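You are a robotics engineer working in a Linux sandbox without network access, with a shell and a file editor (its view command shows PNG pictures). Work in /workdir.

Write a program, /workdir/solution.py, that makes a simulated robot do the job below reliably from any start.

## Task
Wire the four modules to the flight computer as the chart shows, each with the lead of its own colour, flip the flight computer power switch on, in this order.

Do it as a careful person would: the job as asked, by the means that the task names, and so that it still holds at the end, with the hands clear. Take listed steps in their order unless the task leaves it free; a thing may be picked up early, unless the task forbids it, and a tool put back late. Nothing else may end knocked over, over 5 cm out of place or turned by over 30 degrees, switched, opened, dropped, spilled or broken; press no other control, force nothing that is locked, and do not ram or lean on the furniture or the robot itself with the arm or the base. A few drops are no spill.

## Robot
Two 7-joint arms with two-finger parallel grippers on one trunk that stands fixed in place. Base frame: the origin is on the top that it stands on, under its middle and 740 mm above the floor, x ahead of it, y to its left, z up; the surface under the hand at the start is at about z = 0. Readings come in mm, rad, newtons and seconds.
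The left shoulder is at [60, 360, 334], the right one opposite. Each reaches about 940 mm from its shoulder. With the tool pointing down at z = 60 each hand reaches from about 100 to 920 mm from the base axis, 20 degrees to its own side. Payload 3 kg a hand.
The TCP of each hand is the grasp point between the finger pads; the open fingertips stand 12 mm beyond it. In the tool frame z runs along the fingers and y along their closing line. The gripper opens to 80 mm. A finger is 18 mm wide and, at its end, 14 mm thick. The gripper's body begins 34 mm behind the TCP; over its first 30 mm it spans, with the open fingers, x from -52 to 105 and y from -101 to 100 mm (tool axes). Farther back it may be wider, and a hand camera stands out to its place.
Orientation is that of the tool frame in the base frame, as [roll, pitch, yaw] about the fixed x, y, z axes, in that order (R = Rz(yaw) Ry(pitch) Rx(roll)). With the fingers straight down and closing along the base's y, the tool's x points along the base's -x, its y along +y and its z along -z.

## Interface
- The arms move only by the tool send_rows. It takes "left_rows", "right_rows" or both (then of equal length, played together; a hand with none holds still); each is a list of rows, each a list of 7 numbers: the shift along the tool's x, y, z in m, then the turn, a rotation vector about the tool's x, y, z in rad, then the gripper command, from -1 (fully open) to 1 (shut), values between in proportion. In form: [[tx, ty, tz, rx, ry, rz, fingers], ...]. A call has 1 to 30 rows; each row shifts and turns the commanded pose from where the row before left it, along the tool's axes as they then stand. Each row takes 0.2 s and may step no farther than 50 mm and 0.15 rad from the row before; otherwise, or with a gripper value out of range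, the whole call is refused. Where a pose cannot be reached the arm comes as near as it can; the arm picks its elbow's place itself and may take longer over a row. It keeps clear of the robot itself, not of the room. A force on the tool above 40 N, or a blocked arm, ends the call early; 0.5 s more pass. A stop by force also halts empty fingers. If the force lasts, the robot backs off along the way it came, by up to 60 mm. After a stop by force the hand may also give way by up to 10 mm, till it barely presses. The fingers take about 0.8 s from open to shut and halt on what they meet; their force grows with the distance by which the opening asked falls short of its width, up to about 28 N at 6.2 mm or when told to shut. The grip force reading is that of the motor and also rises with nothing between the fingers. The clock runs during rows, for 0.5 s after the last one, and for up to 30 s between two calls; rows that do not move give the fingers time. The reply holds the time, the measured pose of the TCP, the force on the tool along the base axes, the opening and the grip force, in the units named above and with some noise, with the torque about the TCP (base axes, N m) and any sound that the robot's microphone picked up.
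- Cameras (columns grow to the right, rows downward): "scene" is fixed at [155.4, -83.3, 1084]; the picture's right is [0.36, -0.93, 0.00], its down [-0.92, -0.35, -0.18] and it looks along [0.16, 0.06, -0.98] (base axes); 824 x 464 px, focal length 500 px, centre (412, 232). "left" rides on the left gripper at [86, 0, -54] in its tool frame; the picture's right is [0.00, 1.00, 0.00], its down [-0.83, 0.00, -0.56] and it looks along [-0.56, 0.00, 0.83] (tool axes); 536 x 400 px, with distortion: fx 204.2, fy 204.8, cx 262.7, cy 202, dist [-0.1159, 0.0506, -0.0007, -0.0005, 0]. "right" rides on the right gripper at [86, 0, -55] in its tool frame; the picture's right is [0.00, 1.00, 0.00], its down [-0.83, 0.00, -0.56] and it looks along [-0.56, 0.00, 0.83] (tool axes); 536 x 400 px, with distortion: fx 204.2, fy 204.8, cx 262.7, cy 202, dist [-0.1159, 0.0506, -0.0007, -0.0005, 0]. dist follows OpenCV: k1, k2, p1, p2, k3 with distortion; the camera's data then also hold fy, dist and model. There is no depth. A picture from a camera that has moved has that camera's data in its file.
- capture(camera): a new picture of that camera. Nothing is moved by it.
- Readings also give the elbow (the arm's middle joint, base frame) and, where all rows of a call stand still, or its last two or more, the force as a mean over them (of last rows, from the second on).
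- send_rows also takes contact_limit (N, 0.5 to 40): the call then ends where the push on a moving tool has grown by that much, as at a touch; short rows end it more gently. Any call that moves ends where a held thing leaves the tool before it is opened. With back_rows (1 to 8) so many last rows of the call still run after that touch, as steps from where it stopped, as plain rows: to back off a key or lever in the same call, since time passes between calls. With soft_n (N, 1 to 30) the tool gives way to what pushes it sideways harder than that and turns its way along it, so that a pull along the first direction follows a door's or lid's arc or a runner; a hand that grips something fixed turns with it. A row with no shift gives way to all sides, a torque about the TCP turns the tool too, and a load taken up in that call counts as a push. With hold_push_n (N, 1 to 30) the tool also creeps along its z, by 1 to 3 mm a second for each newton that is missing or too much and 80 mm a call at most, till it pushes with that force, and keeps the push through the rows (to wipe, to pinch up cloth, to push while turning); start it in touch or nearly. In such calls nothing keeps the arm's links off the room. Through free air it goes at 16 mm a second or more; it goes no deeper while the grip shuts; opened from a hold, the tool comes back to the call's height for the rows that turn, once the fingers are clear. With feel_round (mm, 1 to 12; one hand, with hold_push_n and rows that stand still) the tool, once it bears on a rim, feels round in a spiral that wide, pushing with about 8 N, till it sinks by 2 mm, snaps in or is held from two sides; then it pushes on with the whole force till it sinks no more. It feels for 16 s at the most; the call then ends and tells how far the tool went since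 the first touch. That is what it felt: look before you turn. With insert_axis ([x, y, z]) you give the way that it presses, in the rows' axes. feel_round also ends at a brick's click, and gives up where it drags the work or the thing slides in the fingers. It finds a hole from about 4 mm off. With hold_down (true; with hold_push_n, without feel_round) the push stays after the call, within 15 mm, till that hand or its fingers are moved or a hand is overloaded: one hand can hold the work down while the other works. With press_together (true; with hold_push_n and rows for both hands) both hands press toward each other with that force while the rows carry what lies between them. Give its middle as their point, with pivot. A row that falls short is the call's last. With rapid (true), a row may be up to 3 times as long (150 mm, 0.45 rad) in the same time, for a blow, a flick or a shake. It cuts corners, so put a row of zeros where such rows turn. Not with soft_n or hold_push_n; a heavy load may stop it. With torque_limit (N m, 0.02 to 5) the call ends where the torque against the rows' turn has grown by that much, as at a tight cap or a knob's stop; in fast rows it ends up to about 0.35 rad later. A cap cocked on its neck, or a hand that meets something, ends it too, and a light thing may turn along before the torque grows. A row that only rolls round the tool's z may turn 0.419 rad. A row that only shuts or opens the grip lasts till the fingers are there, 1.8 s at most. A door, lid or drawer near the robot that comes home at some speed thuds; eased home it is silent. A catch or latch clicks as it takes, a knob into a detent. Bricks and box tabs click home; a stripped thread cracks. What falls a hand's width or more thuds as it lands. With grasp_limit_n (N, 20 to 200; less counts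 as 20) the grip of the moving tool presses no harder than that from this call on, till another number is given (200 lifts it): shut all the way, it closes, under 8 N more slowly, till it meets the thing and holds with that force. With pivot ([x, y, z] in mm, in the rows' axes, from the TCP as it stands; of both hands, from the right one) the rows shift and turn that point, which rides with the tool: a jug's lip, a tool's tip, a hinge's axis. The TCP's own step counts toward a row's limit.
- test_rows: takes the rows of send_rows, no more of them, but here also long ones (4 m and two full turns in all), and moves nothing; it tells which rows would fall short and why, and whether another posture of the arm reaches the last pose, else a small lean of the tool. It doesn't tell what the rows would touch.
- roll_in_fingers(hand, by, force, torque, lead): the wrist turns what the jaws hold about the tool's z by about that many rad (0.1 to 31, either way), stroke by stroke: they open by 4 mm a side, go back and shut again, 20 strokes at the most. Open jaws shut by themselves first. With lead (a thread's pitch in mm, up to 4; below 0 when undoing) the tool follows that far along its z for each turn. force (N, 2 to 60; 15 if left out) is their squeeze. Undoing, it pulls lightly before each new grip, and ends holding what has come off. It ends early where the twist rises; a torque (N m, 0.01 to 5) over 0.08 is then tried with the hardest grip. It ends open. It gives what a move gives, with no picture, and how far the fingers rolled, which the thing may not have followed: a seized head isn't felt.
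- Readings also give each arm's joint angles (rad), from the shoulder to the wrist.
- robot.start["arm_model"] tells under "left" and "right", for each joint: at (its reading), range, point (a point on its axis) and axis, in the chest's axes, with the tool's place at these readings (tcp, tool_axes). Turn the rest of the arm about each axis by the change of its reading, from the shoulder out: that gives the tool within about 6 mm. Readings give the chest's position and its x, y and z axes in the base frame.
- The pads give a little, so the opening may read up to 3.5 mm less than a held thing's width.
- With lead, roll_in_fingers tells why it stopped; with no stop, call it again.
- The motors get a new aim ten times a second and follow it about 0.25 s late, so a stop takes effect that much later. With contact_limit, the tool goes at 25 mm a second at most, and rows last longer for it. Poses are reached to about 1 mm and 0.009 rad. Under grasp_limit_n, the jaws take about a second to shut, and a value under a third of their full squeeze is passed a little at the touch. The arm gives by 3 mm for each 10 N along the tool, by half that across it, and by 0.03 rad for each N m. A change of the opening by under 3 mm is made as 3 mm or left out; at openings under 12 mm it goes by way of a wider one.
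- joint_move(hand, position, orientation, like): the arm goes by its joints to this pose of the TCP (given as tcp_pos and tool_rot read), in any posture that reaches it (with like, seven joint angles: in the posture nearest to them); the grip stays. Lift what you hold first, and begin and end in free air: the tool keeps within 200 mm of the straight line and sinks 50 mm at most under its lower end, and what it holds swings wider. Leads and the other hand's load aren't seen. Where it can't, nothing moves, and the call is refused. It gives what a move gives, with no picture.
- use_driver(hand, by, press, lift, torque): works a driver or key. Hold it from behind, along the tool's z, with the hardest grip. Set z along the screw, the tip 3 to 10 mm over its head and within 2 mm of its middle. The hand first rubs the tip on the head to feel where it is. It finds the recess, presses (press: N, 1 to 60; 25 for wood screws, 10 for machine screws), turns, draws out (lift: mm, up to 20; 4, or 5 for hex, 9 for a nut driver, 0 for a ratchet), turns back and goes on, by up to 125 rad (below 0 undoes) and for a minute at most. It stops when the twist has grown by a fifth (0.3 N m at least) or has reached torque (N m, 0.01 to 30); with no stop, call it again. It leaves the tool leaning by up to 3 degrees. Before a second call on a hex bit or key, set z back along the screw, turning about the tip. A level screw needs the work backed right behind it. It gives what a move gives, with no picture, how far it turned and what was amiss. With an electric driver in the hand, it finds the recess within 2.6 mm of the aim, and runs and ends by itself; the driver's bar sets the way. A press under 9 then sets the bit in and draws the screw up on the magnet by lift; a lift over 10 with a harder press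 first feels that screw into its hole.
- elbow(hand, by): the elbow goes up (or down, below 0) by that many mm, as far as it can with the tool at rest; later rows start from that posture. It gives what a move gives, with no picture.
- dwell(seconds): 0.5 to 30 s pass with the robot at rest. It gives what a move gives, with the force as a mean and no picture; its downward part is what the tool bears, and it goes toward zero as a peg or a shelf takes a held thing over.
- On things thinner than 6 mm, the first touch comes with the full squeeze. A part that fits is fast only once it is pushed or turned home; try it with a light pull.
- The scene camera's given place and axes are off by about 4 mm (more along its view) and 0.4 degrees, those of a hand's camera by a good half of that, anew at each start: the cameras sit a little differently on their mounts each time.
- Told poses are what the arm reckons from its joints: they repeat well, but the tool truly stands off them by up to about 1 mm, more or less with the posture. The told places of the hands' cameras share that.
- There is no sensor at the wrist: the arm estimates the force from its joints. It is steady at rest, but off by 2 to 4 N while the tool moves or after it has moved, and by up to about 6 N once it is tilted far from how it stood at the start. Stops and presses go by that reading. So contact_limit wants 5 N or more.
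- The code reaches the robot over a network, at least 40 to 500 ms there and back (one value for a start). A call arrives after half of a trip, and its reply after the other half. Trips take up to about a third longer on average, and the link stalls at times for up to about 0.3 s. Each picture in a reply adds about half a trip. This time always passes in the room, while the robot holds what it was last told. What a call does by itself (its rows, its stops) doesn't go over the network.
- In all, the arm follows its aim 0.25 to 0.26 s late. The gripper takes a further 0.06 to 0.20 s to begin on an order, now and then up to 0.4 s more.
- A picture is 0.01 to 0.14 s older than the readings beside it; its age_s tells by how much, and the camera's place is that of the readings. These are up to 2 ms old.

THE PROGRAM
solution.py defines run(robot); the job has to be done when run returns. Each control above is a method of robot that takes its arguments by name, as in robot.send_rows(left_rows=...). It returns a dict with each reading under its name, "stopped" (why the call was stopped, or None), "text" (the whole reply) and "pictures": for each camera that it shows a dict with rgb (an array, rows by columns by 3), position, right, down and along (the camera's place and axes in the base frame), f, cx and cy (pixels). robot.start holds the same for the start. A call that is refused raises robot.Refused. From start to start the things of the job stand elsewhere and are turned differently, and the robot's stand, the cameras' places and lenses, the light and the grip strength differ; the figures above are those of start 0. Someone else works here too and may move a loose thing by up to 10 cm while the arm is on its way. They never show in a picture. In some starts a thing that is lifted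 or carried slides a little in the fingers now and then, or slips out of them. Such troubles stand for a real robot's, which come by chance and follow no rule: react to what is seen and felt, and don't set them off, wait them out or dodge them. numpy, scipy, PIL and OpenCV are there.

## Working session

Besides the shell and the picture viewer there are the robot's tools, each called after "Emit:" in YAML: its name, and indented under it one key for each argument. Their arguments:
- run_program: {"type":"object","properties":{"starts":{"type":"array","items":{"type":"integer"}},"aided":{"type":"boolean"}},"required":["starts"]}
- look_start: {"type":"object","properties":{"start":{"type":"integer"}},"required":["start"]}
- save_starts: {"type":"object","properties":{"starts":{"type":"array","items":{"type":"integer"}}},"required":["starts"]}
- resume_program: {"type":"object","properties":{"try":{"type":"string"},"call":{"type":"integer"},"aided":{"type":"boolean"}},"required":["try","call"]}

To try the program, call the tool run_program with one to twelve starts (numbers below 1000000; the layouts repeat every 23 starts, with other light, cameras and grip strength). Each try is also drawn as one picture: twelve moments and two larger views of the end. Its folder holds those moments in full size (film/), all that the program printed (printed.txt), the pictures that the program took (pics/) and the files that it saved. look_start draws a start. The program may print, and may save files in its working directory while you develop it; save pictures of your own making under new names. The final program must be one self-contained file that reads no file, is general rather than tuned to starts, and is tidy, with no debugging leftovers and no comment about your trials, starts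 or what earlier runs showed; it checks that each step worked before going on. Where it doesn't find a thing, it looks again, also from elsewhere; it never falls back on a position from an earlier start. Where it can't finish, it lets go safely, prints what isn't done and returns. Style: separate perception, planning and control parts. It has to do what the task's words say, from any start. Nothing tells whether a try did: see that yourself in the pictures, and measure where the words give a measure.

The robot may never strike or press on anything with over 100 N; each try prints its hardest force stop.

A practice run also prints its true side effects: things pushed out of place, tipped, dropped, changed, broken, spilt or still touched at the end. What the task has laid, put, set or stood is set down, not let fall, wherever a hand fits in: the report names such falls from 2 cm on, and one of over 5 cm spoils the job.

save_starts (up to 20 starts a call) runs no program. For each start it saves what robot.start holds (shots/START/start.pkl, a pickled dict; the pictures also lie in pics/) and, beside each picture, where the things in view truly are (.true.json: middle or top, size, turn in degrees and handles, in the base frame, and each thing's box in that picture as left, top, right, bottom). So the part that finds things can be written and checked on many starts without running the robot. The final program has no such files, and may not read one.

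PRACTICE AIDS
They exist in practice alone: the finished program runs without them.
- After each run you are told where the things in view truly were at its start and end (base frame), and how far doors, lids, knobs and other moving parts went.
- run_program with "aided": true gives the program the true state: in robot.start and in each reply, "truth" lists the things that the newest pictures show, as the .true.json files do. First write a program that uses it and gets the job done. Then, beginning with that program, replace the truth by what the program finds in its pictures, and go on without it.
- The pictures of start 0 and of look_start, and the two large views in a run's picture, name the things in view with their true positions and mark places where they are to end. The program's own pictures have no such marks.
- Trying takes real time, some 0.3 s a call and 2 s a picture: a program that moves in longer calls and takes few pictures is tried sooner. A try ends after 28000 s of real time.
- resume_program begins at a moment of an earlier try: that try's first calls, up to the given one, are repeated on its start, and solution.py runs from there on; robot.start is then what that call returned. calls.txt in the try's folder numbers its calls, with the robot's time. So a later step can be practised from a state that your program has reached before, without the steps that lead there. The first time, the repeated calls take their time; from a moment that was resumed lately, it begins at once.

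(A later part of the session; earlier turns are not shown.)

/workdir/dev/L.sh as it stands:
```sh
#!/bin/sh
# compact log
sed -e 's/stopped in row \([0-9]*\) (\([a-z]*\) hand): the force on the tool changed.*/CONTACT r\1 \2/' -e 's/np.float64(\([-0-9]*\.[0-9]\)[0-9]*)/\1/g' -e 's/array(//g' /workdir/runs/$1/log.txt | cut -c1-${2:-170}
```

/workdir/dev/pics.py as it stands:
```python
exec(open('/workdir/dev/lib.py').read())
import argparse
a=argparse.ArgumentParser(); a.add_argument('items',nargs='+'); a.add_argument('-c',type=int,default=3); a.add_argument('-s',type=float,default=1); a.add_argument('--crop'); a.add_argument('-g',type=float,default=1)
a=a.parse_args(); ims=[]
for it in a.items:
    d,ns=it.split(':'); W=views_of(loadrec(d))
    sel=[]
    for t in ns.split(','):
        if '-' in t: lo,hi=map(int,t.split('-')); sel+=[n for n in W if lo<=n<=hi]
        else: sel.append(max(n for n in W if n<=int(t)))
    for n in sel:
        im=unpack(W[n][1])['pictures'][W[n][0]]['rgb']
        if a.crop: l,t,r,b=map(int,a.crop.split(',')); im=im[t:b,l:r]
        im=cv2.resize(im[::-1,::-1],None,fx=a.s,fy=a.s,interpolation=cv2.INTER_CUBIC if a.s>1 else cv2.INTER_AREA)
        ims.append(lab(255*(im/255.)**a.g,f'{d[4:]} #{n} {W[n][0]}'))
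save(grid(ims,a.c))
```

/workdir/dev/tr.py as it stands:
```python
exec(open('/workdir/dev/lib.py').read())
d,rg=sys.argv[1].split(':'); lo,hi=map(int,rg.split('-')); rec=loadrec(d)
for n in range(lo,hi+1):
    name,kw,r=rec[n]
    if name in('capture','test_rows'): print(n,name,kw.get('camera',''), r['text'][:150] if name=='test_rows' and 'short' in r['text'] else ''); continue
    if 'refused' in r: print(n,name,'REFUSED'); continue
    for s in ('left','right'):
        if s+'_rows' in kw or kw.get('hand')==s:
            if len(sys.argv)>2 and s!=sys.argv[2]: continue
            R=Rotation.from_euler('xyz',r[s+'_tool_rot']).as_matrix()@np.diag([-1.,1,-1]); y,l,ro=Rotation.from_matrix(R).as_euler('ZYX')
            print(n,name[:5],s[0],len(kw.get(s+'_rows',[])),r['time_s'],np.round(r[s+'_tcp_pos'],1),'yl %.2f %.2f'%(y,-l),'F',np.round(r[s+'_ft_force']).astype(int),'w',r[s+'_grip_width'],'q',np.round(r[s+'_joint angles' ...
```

View /workdir/v/a.png

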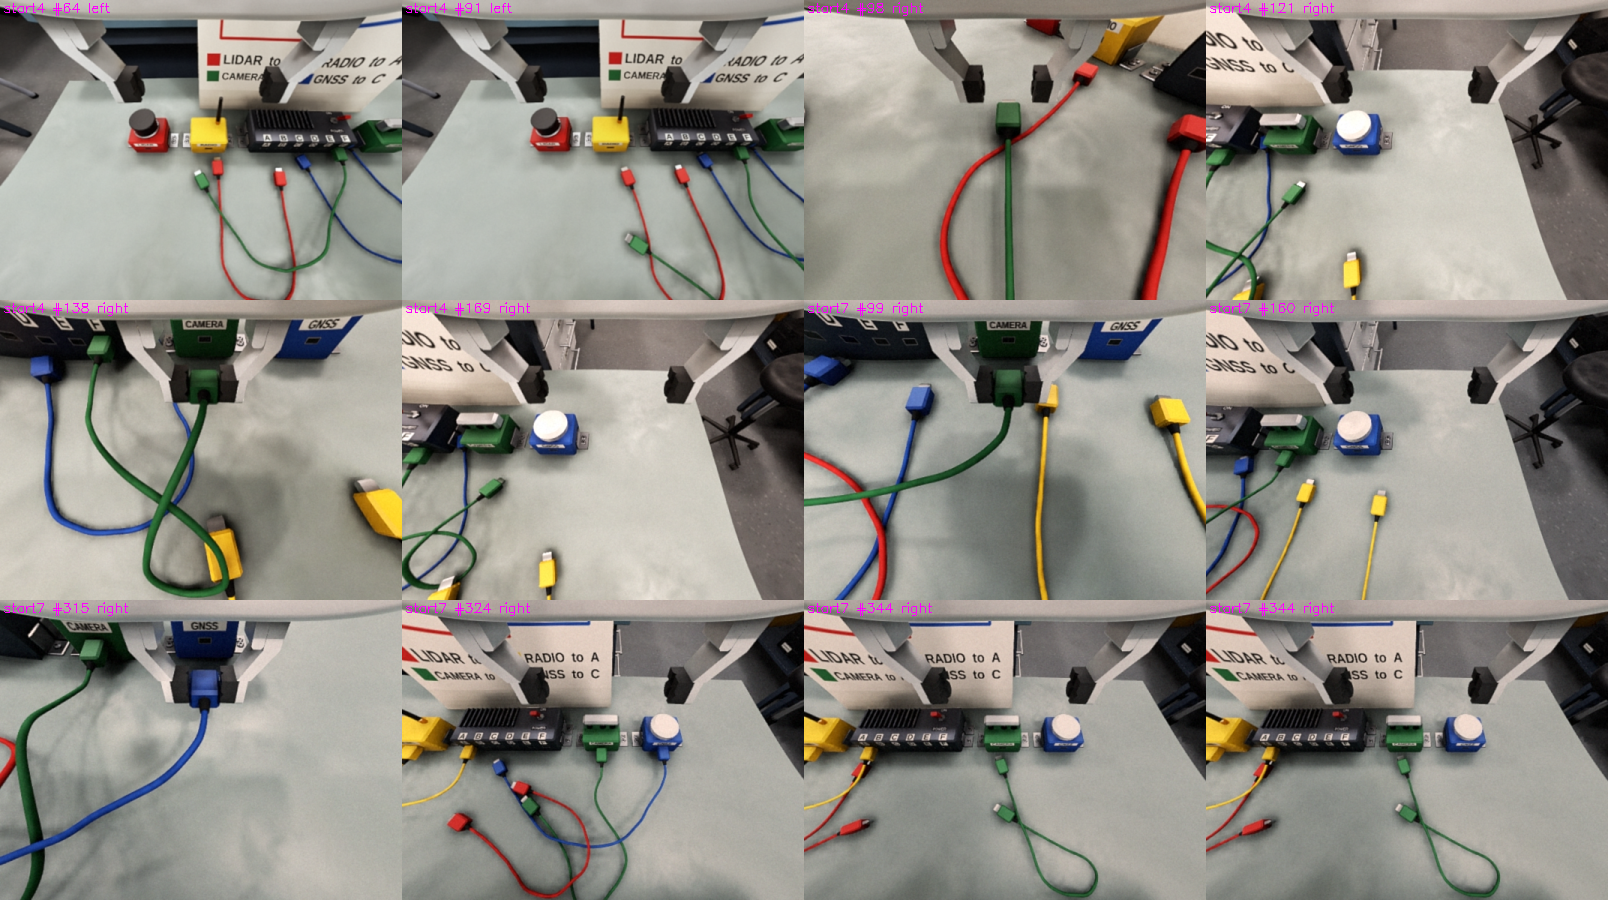

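```bash
cd /workdir && for s in 2 3 5 6; do echo == $s; dev/S.sh 018_start$s 150 | grep -E "NO|SETBACK|<#[0-9]+ [^h]|pop|thud|\[0 0 0\]|True\)" | sed -e 's/<#[0-9]* heard: snap CONTACT[^>]*>//' | cut -c1-420; done; dev/L.sh 018_start4 420 | grep -E "^#(152|223) "
```

```text
== 2
#41 green 430 [([386,157],-15,1),([417,278],-14,1)] => right 20 [417 278] -14 port F 8.0 0.28 |#44 SETBACK right arm was stopped on its way
#93 green 435 [None,([336,244],39,1)] => right 0 [336 244] 39 green-m 8.0 0 |#96 SETBACK right arm was stopped on its way
#101 green 435 [None,([336,244],40,1)] => right 194 [308 221] 40 drag [268 221] |#104 SETBACK right arm was stopped on its way
#184 yellow 345 [None,([298,-108],-41,0.97,True)] => right 261 [229 -34] -77 drag [189 -30] c191 |pz 12.9]
#206 yellow 415 [None,([252,-112],-51,1)] => left 8 [252 -112] -51 yellow-m 8.0 0.28 |#210 SETBACK plug does not lie free where it was seen
#218 yellow 415 [None,([252,-113],-51,1)] => left 197 [229 -81] -61 drag [189 -86] |#221 SETBACK left arm was stopped on its way
#229 yellow 415 [None,([252,-113],-51,1)] => left 8 [252 -113] -51 yellow-m 8.0 0.28 |#233 SETBACK plug does not lie free where it was seen
#315 blue 440 [None,([380,-165],-8,0.82)] => left 189 [342 -159] -12 drag [303 -166] |pz 12.4] <#324 stopped in row 1 (left hand): force on tool passed its limit at 40 N (readings are from after stop); commanded pose is now measured one> |#324 SETBACK fingers did not close on lead alone
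#339 blue 440 [None,([378,-168],-11,0.79)] => left 195 [324 -157] -13 drag [284 -163] |#341 SETBACK left arm was stopped on its way
== 3
#64 green 430 [None,([402,262],54,0.98)] => right 208 [369 211] 34 drag [314 235] |pz 11.9] <#73 stopped in row 1 (right hand): force on tool passed its limit at 40 N (readings are from after stop); commanded pose is now measured one>
#83 green 435 [None,([353,246],38,1)] => right 0 [353 246] 38 green-m 8.0 0 |pk 0.66 |held [0 0 0] [0 0 0] 0.0 19.3
#255 blue 430 [([395,14],13,0.98),([379,-123],-4,0.74,True)] => left 0 [395 14] 13 port C 8.0 0 |pk 0.82 |held [-0.4 -0 -0.2 ] [0.0 -0.0 -0.2 ] 0.9 19.3 |push True [2.1 -0 -0.2]
#281 blue 435 [None,([379,-123],-4,0.74,True)] => left 203 [338 -121] -15 drag [305 -171] c288 |pz 12.4]
#301 blue 440 [None,([345,-180],-31,1)] => right 0 [345 -180] -31 blue-m 8.0 0 |pk 0.94 |held [-0.1 0 -0.2 ] [-0.0 0.2 0.0] 0.9 19.3 c320 |push NO [-8.4 -0.6 0.8] |held [-0.4 0 -0.3] [-0.0 0.2 0.1] 0.8 19.3 <#329 right tool went since first touch: [7.9, 0.7, 0.8] heard: snap stopped in row 10 (right hand): it sank and bears again, or is held from two sides; com> |push True [0.4 1.1 0.9]
#363 red 435 [None,([341,-76],-64,0.98)] => right 100 [341 -76] -64 [278 -24] 8.0 0 |pk 0.89 <#377 heard: pop CONTACT r5 right>
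#412 red 435 [None,([332,-48],-73,0.96)] => left 100 [332 -48] -73 [314 24] 8.0 0 |#416 SETBACK plug does not lie free where it was seen
#421 red 435 [None,([332,-48],-72,0.93)] => left 203 [314 11] -74 drag [216 32] |#424 SETBACK left arm was stopped on its way
#432 red 435 [None,([332,-48],-72,0.84)] => left 210 [307 29] -68 drag [209 50] |#435 SETBACK left arm was stopped on its way
== 5
#131 green 430 [([376,291],11,1),([401,169],12,1)] => right 24 [376 291] 11 port F 8.0 0.14 |#134 SETBACK right arm was stopped on its way
#168 green 435 [None,([380,287],55,1)] => right 201 [358 254] 38 drag [318 256] |#171 SETBACK right arm was stopped on its way
#196 green 430 [None,([320,281],42,1)] => right 0 [320 281] 42 green-m 8.0 0 |pk 0.73 |held [0 0 0] [0 0 0] 0.0 19.2
#216 green 425 [None,([359,-185],-39,1,True)] => left 233 [283 -104] -68 drag [200 -217] |#219 SETBACK left arm was stopped on its way
#224 green 425 [None,([359,-185],-40,0.97,True)] => left 248 [279 -94] -68 drag [222 -265] c231 |pz 12.6] |#233 SETBACK fingers did not close on lead alone
#243 green 420 [None,([359,-184],-40,1,True)] t! t! => left 233 [282 -103] -66 drag [199 -216] c252 |pz 12.6] |#254 SETBACK fingers did not close on lead alone
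#391 red 430 [None,([366,-41],-17,1)] => right 100 [366 -41] -17 [303 -12] 8.0 0 |pk 0.95 c400 |#400 SETBACK right arm was stopped on its way
== 6
#84 yellow 430 [None,([411,-268],-43,1)] => left 206 [373 -229] -25 drag [315 -244] |#87 SETBACK left arm was stopped on its way
#210 blue 430 [([371,-55],12,0.98),([399,-176],8,0.87)] => left 0 [371 -55] 12 port C 8.0 0 |pk 1.0 |held [0 0 0] [0 0 0] 0.0 19.0
#263 blue 435 [None,([401,-176],-14,1,True)] => left 242 [265 -133] -36 drag [190 -14] |#266 SETBACK left arm was stopped on its way
#271 blue 435 [None,([401,-176],-15,1,True)] => left 248 [253 -123] -43 drag [225 34] c278 |pz 12.3]
#322 red 430 [([367,48],-38,1),([400,159],-25,0.78)] => right 0 [367 48] -38 port E 24.3 0.0 |#325 SETBACK right arm was stopped on its way
#355 red 430 [([338,56],-3,1),([400,159],-25,0.79)] => right 0 [338 56] -3 port E 24.3 0.0 |pk 1.0 c363 |#363 SETBACK right arm was stopped on its way
#399 red 430 [([300,49],-15,1),([400,159],-17,0.78)] => right 0 [300 49] -15 port E 24.3 0.0 |pk 1.0 c407 |#407 SETBACK right arm was stopped on its way
#437 red 430 [([264,43],-31,1),([400,159],-18,0.82)] => right 0 [264 43] -31 port E 24.3 0.0 |#440 SETBACK right arm was stopped on its way
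#152   . send_rows 275.1 the right tool went since the first touch: [3.5, -0.1, 2.4] stopped in row 10 (right hand): it sank and bears again, or is held from two sides; the commanded pose is now the measured one
#152 push the green module False [-1.5  0.1  1.8]
#223   . send_rows 388.4 the right tool went since the first touch: [1.9, 2.5, 9.6]
#223 push the green module False [-2.8  3.   8.8]
```

```bash
cd /workdir && python3 dev/tr.py 018_start6:361-366; python3 dev/tr.py 018_start5:398-403; python3 dev/tr.py 018_start3:374-379; python3 dev/pics.py 018_start6:350,351,358 018_start5:387,388,395 018_start3:359,360,367 -c 3 -s 1
```

```text
361 capture right 
362 send_ r 1 684.3 [315.   57.8  27.6] yl -0.05 -0.00 F [ 0 -2  1] w 17.0 q [ 0.7  0.5  0.3  2.4 -0.4  0.3  1.4]   
363 send_ r 5 685.4 [315.1  57.8  25.7] yl -0.05 -0.00 F [-1 -2 -1] w 17.0 q [ 0.7  0.5  0.3  2.4 -0.4  0.3  1.4] STOP  
364 send_ r 6 687.3 [399.6  59.  161. ] yl -0.05 -0.00 F [0 0 0] w 17.0 q [ 0.5  0.3  0.4  2.2 -0.2  0.7  1.1]   
365 send_ l 15 691.0 [340.5 559.4 299.8] yl -0.00 -0.01 F [ 0 -1  0] w 79.4 q [-0.3 -0.6 -0.3  2.7 -0.2  1.  -0.5]   
365 send_ r 15 691.0 [ 337.6 -560.3  297.4] yl 0.00 0.01 F [0 0 1] w 17.0 q [-0.2 -0.7 -0.4  2.7 -0.3  1.  -0.4]   
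366 send_ l 9 693.6 [399.9 200.2 231.8] yl 0.00 -0.15 F [0 1 0] w 79.4 q [ 0.1 -0.3  0.3  2.6  0.2  0.9  0.3]   
366 send_ r 9 693.6 [ 401.  -200.4  229.8] yl -0.01 -0.15 F [ 0 -2 -1] w 80.0 q [ 0.2 -0.3  0.2  2.6  0.1  0.9  0.3]   
398 capture right 
399 send_ r 1 779.9 [359.4 -41.4  29.9] yl -0.22 -0.00 F [-1  1  2] w 30.9 q [ 0.7  0.4  0.1  2.6 -0.2  0.2  1.2]   
400 send_ r 5 781.5 [359.8 -40.6  26.6] yl -0.22 -0.00 F [2 1 1] w 30.9 q [ 0.7  0.4  0.1  2.6 -0.2  0.2  1.2] STOP  
401 send_ r 6 783.5 [399.3 -40.8 160. ] yl -0.21 0.00 F [ 0  0 -1] w 30.9 q [ 0.5  0.1  0.2  2.5 -0.   0.6  1. ]   
402 send_ l 13 786.9 [339.6 559.5 300. ] yl 0.00 -0.00 F [-3 -2  2] w 80.1 q [ 0.  -0.7 -0.6  2.7 -0.4  1.1 -0.3]   
402 send_ r 13 786.9 [ 338.3 -559.7  298.3] yl -0.00 0.00 F [ 1  0 -3] w 30.9 q [-0.  -0.7 -0.6  2.7 -0.4  1.1 -0.3]   
403 send_ l 9 789.6 [399.5 200.5 228.7] yl 0.00 -0.15 F [-2 -1  1] w 80.1 q [ 0.5 -0.3 -0.1  2.7  0.   0.9  0.4]   
403 send_ r 9 789.6 [ 399.9 -200.5  225.8] yl -0.00 -0.15 F [ 1 -1  1] w 79.8 q [ 0.4 -0.3 -0.   2.7  0.1  0.9  0.4]   
374 send_ r 1 656.6 [337.4 -69.8  17.2] yl -1.08 0.00 F [-1  0  3] w 31.3 q [ 0.8  0.4 -0.   2.7  0.   0.1  1.9]   
375 send_ r 1 657.8 [337.9 -70.5  16.8] yl -1.08 -0.01 F [0 2 1] w 19.3 q [0.8 0.4 0.  2.7 0.  0.1 1.9]   
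376 send_ r 5 660.5 [337.1 -70.3  57.6] yl -1.08 -0.20 F [1 2 0] w 19.3 q [0.5 0.2 0.4 2.7 0.6 0.2 1.3]   
377 send_ r 9 663.0 [310.9 -50.6  57.9] yl -0.61 -0.11 F [-3  1  1] w 19.3 q [0.6 0.2 0.3 2.7 0.3 0.2 1.2] STOP  heard: pop
378 send_ r 10 665.6 [310.5 -51.3  18.6] yl -0.60 -0.11 F [-1  2 -1] w 19.3 q [0.6 0.4 0.2 2.7 0.3 0.1 1.2]   
379 send_ r 1 666.6 [310.4 -51.4  18.6] yl -0.60 -0.11 F [-1  2 -1] w 31.3 q [0.6 0.4 0.2 2.7 0.3 0.1 1.2]   
```

View /workdir/v/a.png

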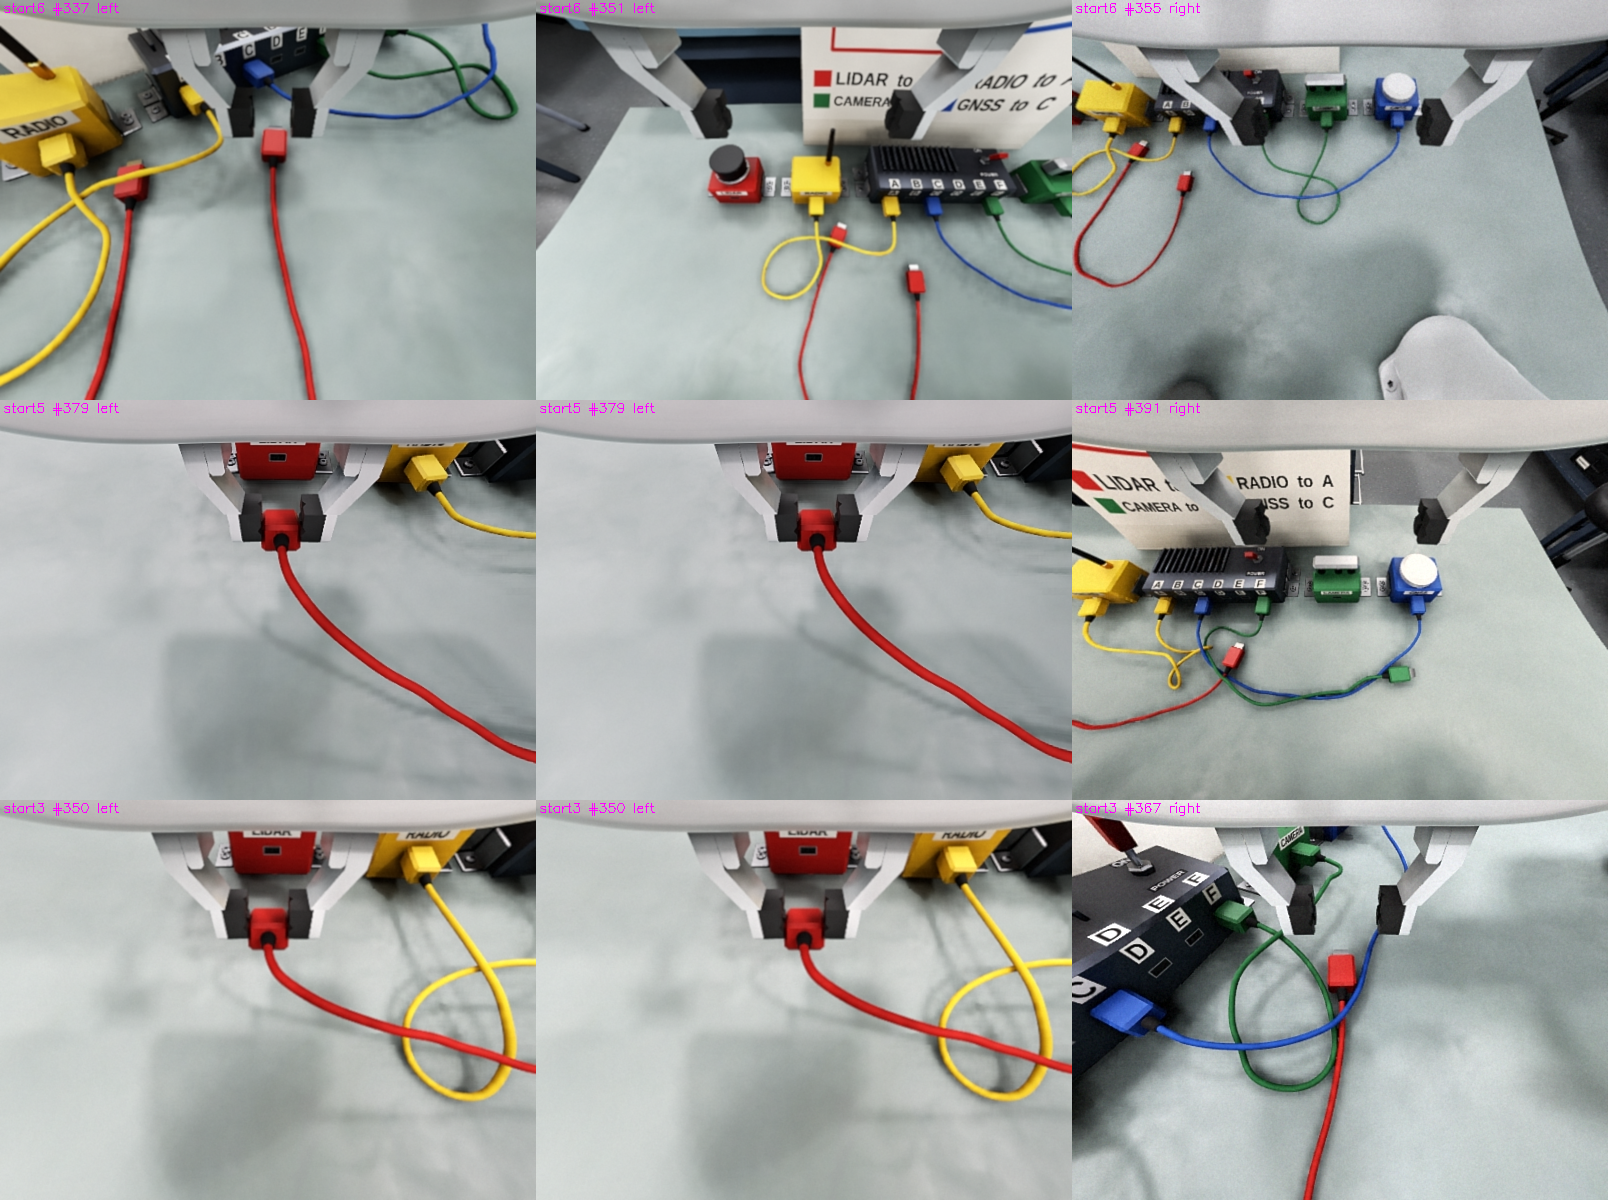

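```bash
cd /workdir && ls && cat build.sh && wc -l src/*.py && cat src/a_geometry.py src/b_perception.py
```

```text
build.sh
dev
pics
runs
shots
solution.py
src
src_v1
start0
v
#!/bin/sh
cd /workdir; cat src/[a-x]_*.py > solution.py; python3 -c "import solution"
  120 src/a_geometry.py
  204 src/b_perception.py
  238 src/c_perception.py
  322 src/d_planning.py
  446 src/e_control.py
   38 src/x_debug.py
 1368 total
"""Wire the four modules to the flight computer as the chart shows, then switch it on.

Lengths are in mm and angles in rad.  Everything is found with the two hand cameras.
The file has four parts: geometry, perception, planning and control; run() is at its end.
"""
import itertools
from contextlib import suppress
from dataclasses import dataclass, replace
from functools import lru_cache

import cv2
import numpy as np
from scipy.ndimage import distance_transform_edt, map_coordinates
from scipy.optimize import least_squares
from scipy.sparse.csgraph import dijkstra
from scipy.spatial.distance import cdist
from scipy.spatial.transform import Rotation

# =============================================================================================
# Geometry: frames, and the dimensions of the hand and of the parts
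# =============================================================================================


class Frame:
    """A rigid pose.  Calling it maps points from its own axes to those of its parent."""

    def __init__(self, p=(0, 0, 0), R=np.eye(3)):
        self.p, self.R = np.array(p, float), np.array(R, float)

    def __call__(self, points):
        return np.asarray(points, float) @ self.R.T + self.p

    def __matmul__(self, other):
        return Frame(self(other.p), self.R @ other.R)

    @property
    def inv(self):
        return Frame(-self.R.T @ self.p, self.R.T)

    @property
    def yaw(self):
        return np.arctan2(-self.R[0, 1], self.R[1, 1])

    def nudged(self, twist):
        """This pose shifted by twist[:3] and turned by twist[3:], both in its own axes."""
        return self @ Frame(twist[:3], Rotation.from_rotvec(twist[3:]).as_matrix())

    def shifted(self, by):
        """This pose shifted along its parent's axes."""
        return Frame(self.p + by, self.R)

    def at_height(self, z):
        return Frame((*self.p[:2], z), self.R)


def level(p, yaw=0.0):
    """An upright frame at p whose x axis has the given heading."""
    return Frame(p, Rotation.from_euler('z', yaw).as_matrix())


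def hand(p, yaw=0.0, lean=0.0):
    """A tool pose with the fingers down, the camera behind and the fingertips leaning ahead."""
    return Frame(p, Rotation.from_euler('ZY', (yaw, -lean)).as_matrix() @ np.diag([-1.0, 1.0, -1.0]))


def box(x, y, z):
    """The corners of a box, from its ranges along the axes."""
    return np.array(list(itertools.product(x, y, z)), float)


def wrap(angle):
    return (angle + np.pi) % (2 * np.pi) - np.pi


# The left arm; the right one is its mirror image.
SHOULDER = np.array([60.0, 360.0, 334.0])
WRIST_BEHIND, WRIST_INWARD = 207.0, 88.0    # from the TCP along the tool, and from there toward the shoulder
EASY_REACH = (255.0, 640.0)                 # from the shoulder to the wrist

# The hand, in the tool frame.
FULL_OPENING = 80.0
FINGERTIP = 12.0                    # how far the fingertips stand beyond the TCP
FINGER_HALF_WIDTH = 9.0
FINGER_THICKNESS = 14.0
PALM = box((-31, 31), (-101, 101), (-100, -34))
HAND_FITTINGS = [box((-52, -31), (-35, 35), (-100, -40)), box((31, 105), (-22, 22), (-100, -46))]


def finger_parts(opening):
    """The corners of the convex pieces that make up both fingers."""
    w = opening / 2
    tip = box((-9, 9), (w, w + FINGER_THICKNESS), (-6, FINGERTIP))
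    link = np.r_[box((-9, 9), (w + 4, w + 16), (-5,)), box((-12, 12), (w + 17, w + 37), (-25, -36))]
    return [part * (1, sign, 1) for part in (tip, link) for sign in (1, -1)]


# A plug, in a frame at the middle of its body with x toward its nose.
PLUG_HALF = np.array([14.0, 10.0, 7.0])
PLUG_CHAMFER = 1.5
PLUG_BODY = np.concatenate([box(*np.outer(PLUG_HALF - PLUG_CHAMFER * (1 - axis), (-1, 1))) for axis in np.eye(3)])
NOSE_TIP = 23.0
BOOT_END = -24.0
PLUG_BOOT = np.r_[box((-14,), (-4, 4), (-4, 4)), box((BOOT_END,), (-3, 3), (-3, 3))]
CABLE_RADIUS = 2.0

# The rig, in a frame on the table under the middle of the computer's front, with x into it.
PORTS = 'ABCDEF'
PORT_Y = np.linspace(80.0, -80.0, len(PORTS))
SOCKET_Z = 24.0
COMPUTER = box((0, 78), (-101, 101), (0, 51))
COMPUTER_TOP = [box((29, 78), (-23, 90), (50, 60)), box((33, 67), (-78, -62), (50, 84))]    # fins, switch
SWITCH_PIVOT_X = 50.0
FRONT_LABEL_Z, FRONT_LABEL_SIZE = 41.0, (13.0, 13.0)
TOP_LABEL_X, TOP_LABEL_Z, TOP_LABEL_SIZE = 9.5, 50.3, (14.0, 14.0)
MODULE_LABEL_Z, MODULE_LABEL_SIZE = 39.0, (44.0, 9.0)
MODULE = box((0, 58), (-35, 35), (0, 48))
MODULE_TOP = {'red': box((5, 54), (-25, 25), (48, 81)),          # lidar
              'yellow': box((39, 53), (-27, -13), (48, 128)),    # antenna
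              'green': box((27, 49), (-32, 32), (48, 63)),       # camera
              'blue': box((3, 55), (-27, 27), (48, 63))}         # receiver


# =============================================================================================
# Perception
# =============================================================================================

# Each colour's hue and its tolerance in degrees, and its least saturation; the table counts as grey.
COLOURS = {'red': (2, 20, 0.25), 'yellow': (42, 20, 0.27), 'green': (135, 38, 0.19), 'blue': (224, 25, 0.30)}
LEVEL_AXES = np.array([[0, -1.0, 0], [-1.0, 0, 0]])      # right and down on a level face
FRONT_AXES = np.array([[0, -1.0, 0], [0, 0, -1.0]])      # right and down on a front face


def sample(image, uv):
    """The image's values at pixel positions of any shape, 0 outside of it."""
    return map_coordinates(image.astype(np.float32, copy=False), [uv[..., 1], uv[..., 0]], order=1)


class View:
    """One picture of a hand camera, with the geometry to look up points of the room in it."""

    def __init__(self, picture, tool, opening):
        self.rgb = np.asarray(picture['rgb'])[..., :3].astype(np.float32)
        self.told = Frame(picture['position'], np.transpose([picture[k] for k in ('right', 'down', 'along')]))
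        self.focal = np.array([picture['f'], picture.get('fy', picture['f'])])
        self.centre = np.array([picture['cx'], picture['cy']])
        self.distortion = np.array(picture.get('dist', np.zeros(5)), float)
        self.tool, self.opening = tool, opening
        self.modules = {}           # the solid of each colour against which a plug's edge is lost
        self.adjust(np.zeros(6), np.full(3, 170.0))

    def adjust(self, mount, grey):
        """Take in the camera's error on its mount and the colour that the table has in it."""
        self.pose = self.told.nudged(mount)
        self.image = self.rgb / grey.astype(np.float32)
        self.white = self.image.min(2)
        self.hsv = cv2.cvtColor(cv2.GaussianBlur(self.image, (0, 0), 0.6), cv2.COLOR_RGB2HSV)
        self.tints = {}
        palm = np.linspace(PALM[5], PALM[7], 15)
        self.blocked = self.cover([self.tool(part) for part in finger_parts(self.opening)])
        edge = self.project(self.tool(palm))
        self.blocked |= np.arange(len(self.rgb))[:, None] > np.interp(np.arange(self.rgb.shape[1]), *edge.T) - 4
        return self

    def project(self, points, pose=None):
        q = (pose or self.pose).inv(points)
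        depth = np.maximum(q[..., 2], 1e-3)
        x, y = np.clip(q[..., 0] / depth, -2.5, 2.5), np.clip(q[..., 1] / depth, -2.5, 2.5)
        k1, k2, p1, p2, k3 = self.distortion
        r2 = x * x + y * y
        gain = 1 + r2 * (k1 + r2 * (k2 + r2 * k3))
        xy = np.stack([x * gain + 2 * p1 * x * y + p2 * (r2 + 2 * x * x),
                       y * gain + p1 * (r2 + 2 * y * y) + 2 * p2 * x * y], -1)
        return xy * self.focal + self.centre

    def cover(self, solids, margin=1):
        """The pixels that these convex solids cover."""
        mask = np.zeros(self.rgb.shape[:2], np.uint8)
        for corners in solids:
            points = np.concatenate([corners] + [(corners[:, None] * t + corners * (1 - t)).reshape(-1, 3)
                                                 for t in (0.25, 0.5)])
            cv2.fillConvexPoly(mask, cv2.convexHull(np.round(self.project(points)).astype(np.int32)), 1)
        return cv2.dilate(mask, np.ones((2 * margin + 1,) * 2, np.uint8)) > 0

    def sees(self, points):
        """Which of the points lie in the picture and are not behind the hand."""
        return sample(~self.blocked, self.project(points)) > 0.99

    def margin(self, uv):
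        """How far these pixel positions lie inside the picture."""
        return np.minimum(uv, np.array(self.rgb.shape[1::-1]) - uv).min(-1)

    def tint(self, colour):
        """How strongly each pixel has this colour; 1 is the threshold."""
        if colour not in self.tints:
            hue, tolerance, least = COLOURS[colour]
            off = np.abs((self.hsv[..., 0] - hue + 180) % 360 - 180)
            value = self.hsv[..., 2]
            fit = np.clip((tolerance - off) / 8 + 0.5, 0, 1)
            self.tints[colour] = fit * self.hsv[..., 1] * value / (value + 0.1) / least
        return self.tints[colour]

    def patch(self, image, middle, axes, size, scale):
        """The image on a rectangle in the room, at scale pixels a millimetre."""
        i, j = (np.arange(-round(s * scale / 2), round(s * scale / 2) + 1) / scale for s in size)
        uv = self.project(middle + i[None, :, None] * axes[0] + j[:, None, None] * axes[1]).astype(np.float32)
        return cv2.remap(image.astype(np.float32, copy=False), uv[..., 0], uv[..., 1], cv2.INTER_LINEAR)


def table_grey(view):
    """The colour of the bare table in this picture."""
    below = np.r_[view.pose.p[:2], 0]
    pixels = view.patch(view.rgb, below, LEVEL_AXES, (500, 200), 0.25).reshape(-1, 3)
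    return np.median(pixels[pixels.min(1) > 30], axis=0)


# --------------------------------------------------------------------------------- the rig

def label_template(size, scale, offsets=(0.0,), border=2.0, ink=0.55):
    """Light labels with some print, at these offsets in a row on a darker ground."""
    half = np.array([max(offsets) + size[0] / 2, size[1] / 2]) + border
    i, j = (np.arange(-round(h * scale), round(h * scale) + 1) / scale for h in half)
    across = size[0] / 2 - np.abs(i[:, None] - np.array(offsets)).min(1)
    inside = np.minimum(across[None, :], size[1] / 2 - np.abs(j)[:, None])
    template = np.clip(inside * scale + 0.5, 0, 1) - ink * np.clip((inside - 2.0) * scale + 0.5, 0, 1)
    return cv2.GaussianBlur(template.astype(np.float32), (0, 0), max(0.4 * scale, 0.8))


def match(view, image, middle, axes, template, scale, reach):
    """Where on a plane the template fits best, within reach of middle; and how well."""
    size = (np.array(template.shape[::-1]) - 1) / scale + 2 * np.array(reach)
    patch, template = view.patch(image, middle, axes, size, scale), template - template.mean()
    mean, square = (cv2.matchTemplate(p, np.ones_like(template), cv2.TM_CCORR) / template.size
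                    for p in (patch, patch * patch))
    contrast = np.sqrt(np.maximum(square - mean * mean, 0) + 0.03 ** 2)
    scores = cv2.matchTemplate(patch, template, cv2.TM_CCORR) / (template.size * template.std() * contrast)
    j, i = np.unravel_index(scores.argmax(), scores.shape)
    if not (0 < i < scores.shape[1] - 1 and 0 < j < scores.shape[0] - 1):
        return middle, 0.0
    peak = [n + 0.5 * (a - c) / min(a - 2 * b + c, -1e-9)
            for n, (a, b, c) in ((i, scores[j, i - 1:i + 2]), (j, scores[j - 1:j + 2, i]))]
    return middle + (np.array(peak) - (np.array(scores.shape[::-1]) - 1) / 2) / scale @ axes, scores[j, i]


def find_label_row(view, near, reach, yaws):
    """The computer's frame from the row of port letters on its top, and the match's score."""
    template = label_template(TOP_LABEL_SIZE, 1.0, PORT_Y, border=8.0)[8:-8]
    found = []
    for yaw in yaws:
        axes = LEVEL_AXES @ level((0, 0, 0), yaw).R.T
        place, score = match(view, view.white, np.r_[near[:2], TOP_LABEL_Z], axes, template, 1.0, reach)
        found.append((level(place, yaw) @ Frame((-TOP_LABEL_X, 0, -TOP_LABEL_Z)), score))
    return max(found, key=lambda f: f[1])


def find_computer(views):
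    """The computer's frame, roughly, or None."""
    found = [find_label_row(v, v.tool.p, (400, 250), np.radians(np.arange(-30, 31, 3))) for v in views]
    frame, score = max(found, key=lambda f: f[1])
    return frame if score > 0.62 else None


def find_label(view, middle, axes, size, reach, colour=None):
    """The true middle of the label that is expected here, on black or on a colour; or None."""
    corners = middle + box((-0.5, 0.5), (-0.5, 0.5), (0,))[:, :2] * size @ axes
    ray = middle - view.pose.p
    if not view.sees(corners).all() or abs(np.cross(*axes) @ ray) < 0.35 * np.linalg.norm(ray):
        return None
    image, ink = (-np.minimum(view.tint(colour) / 3, 1), 0.0) if colour else (view.white, 0.55)
    place, score = match(view, image, middle, axes, label_template(size, 4.0, ink=ink), 4.0, reach)
    return place if score > 0.6 else None


def calibrate(views, frame, grey):
    """A camera's error on its mount and the computer's frame, from the port labels; or None."""
    labels = [((0, y, FRONT_LABEL_Z), FRONT_AXES, FRONT_LABEL_SIZE) for y in PORT_Y]
    labels += [((TOP_LABEL_X, y, TOP_LABEL_Z), LEVEL_AXES, TOP_LABEL_SIZE) for y in PORT_Y]
    spread = np.r_[[3.0] * 3, [0.006] * 3, 50.0, 50.0, 0.6, 0.1]
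    x = np.zeros(10)

    def placed(x):
        return level(frame.p * (1, 1, 0) + x[6:9], frame.yaw + x[9])

    def misses(x):
        pixels = [v.project(placed(x)(point), v.told.nudged(x[:6])) - uv for v, point, uv in seen]
        return np.r_[np.ravel(pixels), 0.2 * x / spread]

    for first in (True, False, False):
        seen = []
        for view in views:
            view.adjust(x[:6], grey)
            guess = placed(x)
            if first:
                guess = find_label_row(view, guess((TOP_LABEL_X, 0, 0)), (15, 15), [guess.yaw])[0]
            for point, axes, size in labels[len(PORT_Y) * first:]:
                place = find_label(view, guess(point), axes @ guess.R.T, size, (4, 4))
                if place is not None:
                    seen.append((view, point, view.project(place)))
        if len({id(view) for view, _, _ in seen}) < 3:
            return None
        fit = least_squares(misses, x, loss='soft_l1', f_scale=0.3, x_scale=spread)
        x = fit.x
    note('calib', len(seen), np.median(np.abs(fit.fun[:-10])))
    return (x[:6], placed(x)) if np.median(np.abs(fit.fun[:-10])) < 0.4 else None


def find_modules(views, frame):
    """The place of each module along the front line, by the colour and label of its front."""
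    axes = FRONT_AXES @ frame.R.T
    reach, found = 500, {}
    for colour in COLOURS:
        best = 0.0
        for view in views:
            front = view.patch(view.tint(colour) > 1, frame((0, 0, 16)), axes, (2 * reach, 24), 1.0).mean(0)
            filled = np.convolve(front, np.ones(61) / 61, 'same')
            y = reach - np.mean(np.flatnonzero(filled > 0.95 * filled.max())) if filled.max() > 0.6 else 0
            if abs(y) < COMPUTER[:, 1].max():
                continue
            middle = frame((0, y, MODULE_LABEL_Z))
            place = find_label(view, middle, axes, MODULE_LABEL_SIZE, (25, 7), colour)
            weight = 1 / np.linalg.norm(middle - view.pose.p)
            if place is not None and weight > best:
                best, found[colour] = weight, frame.inv(place)[1]
                note('module', colour, frame.inv(place))
    return found
```

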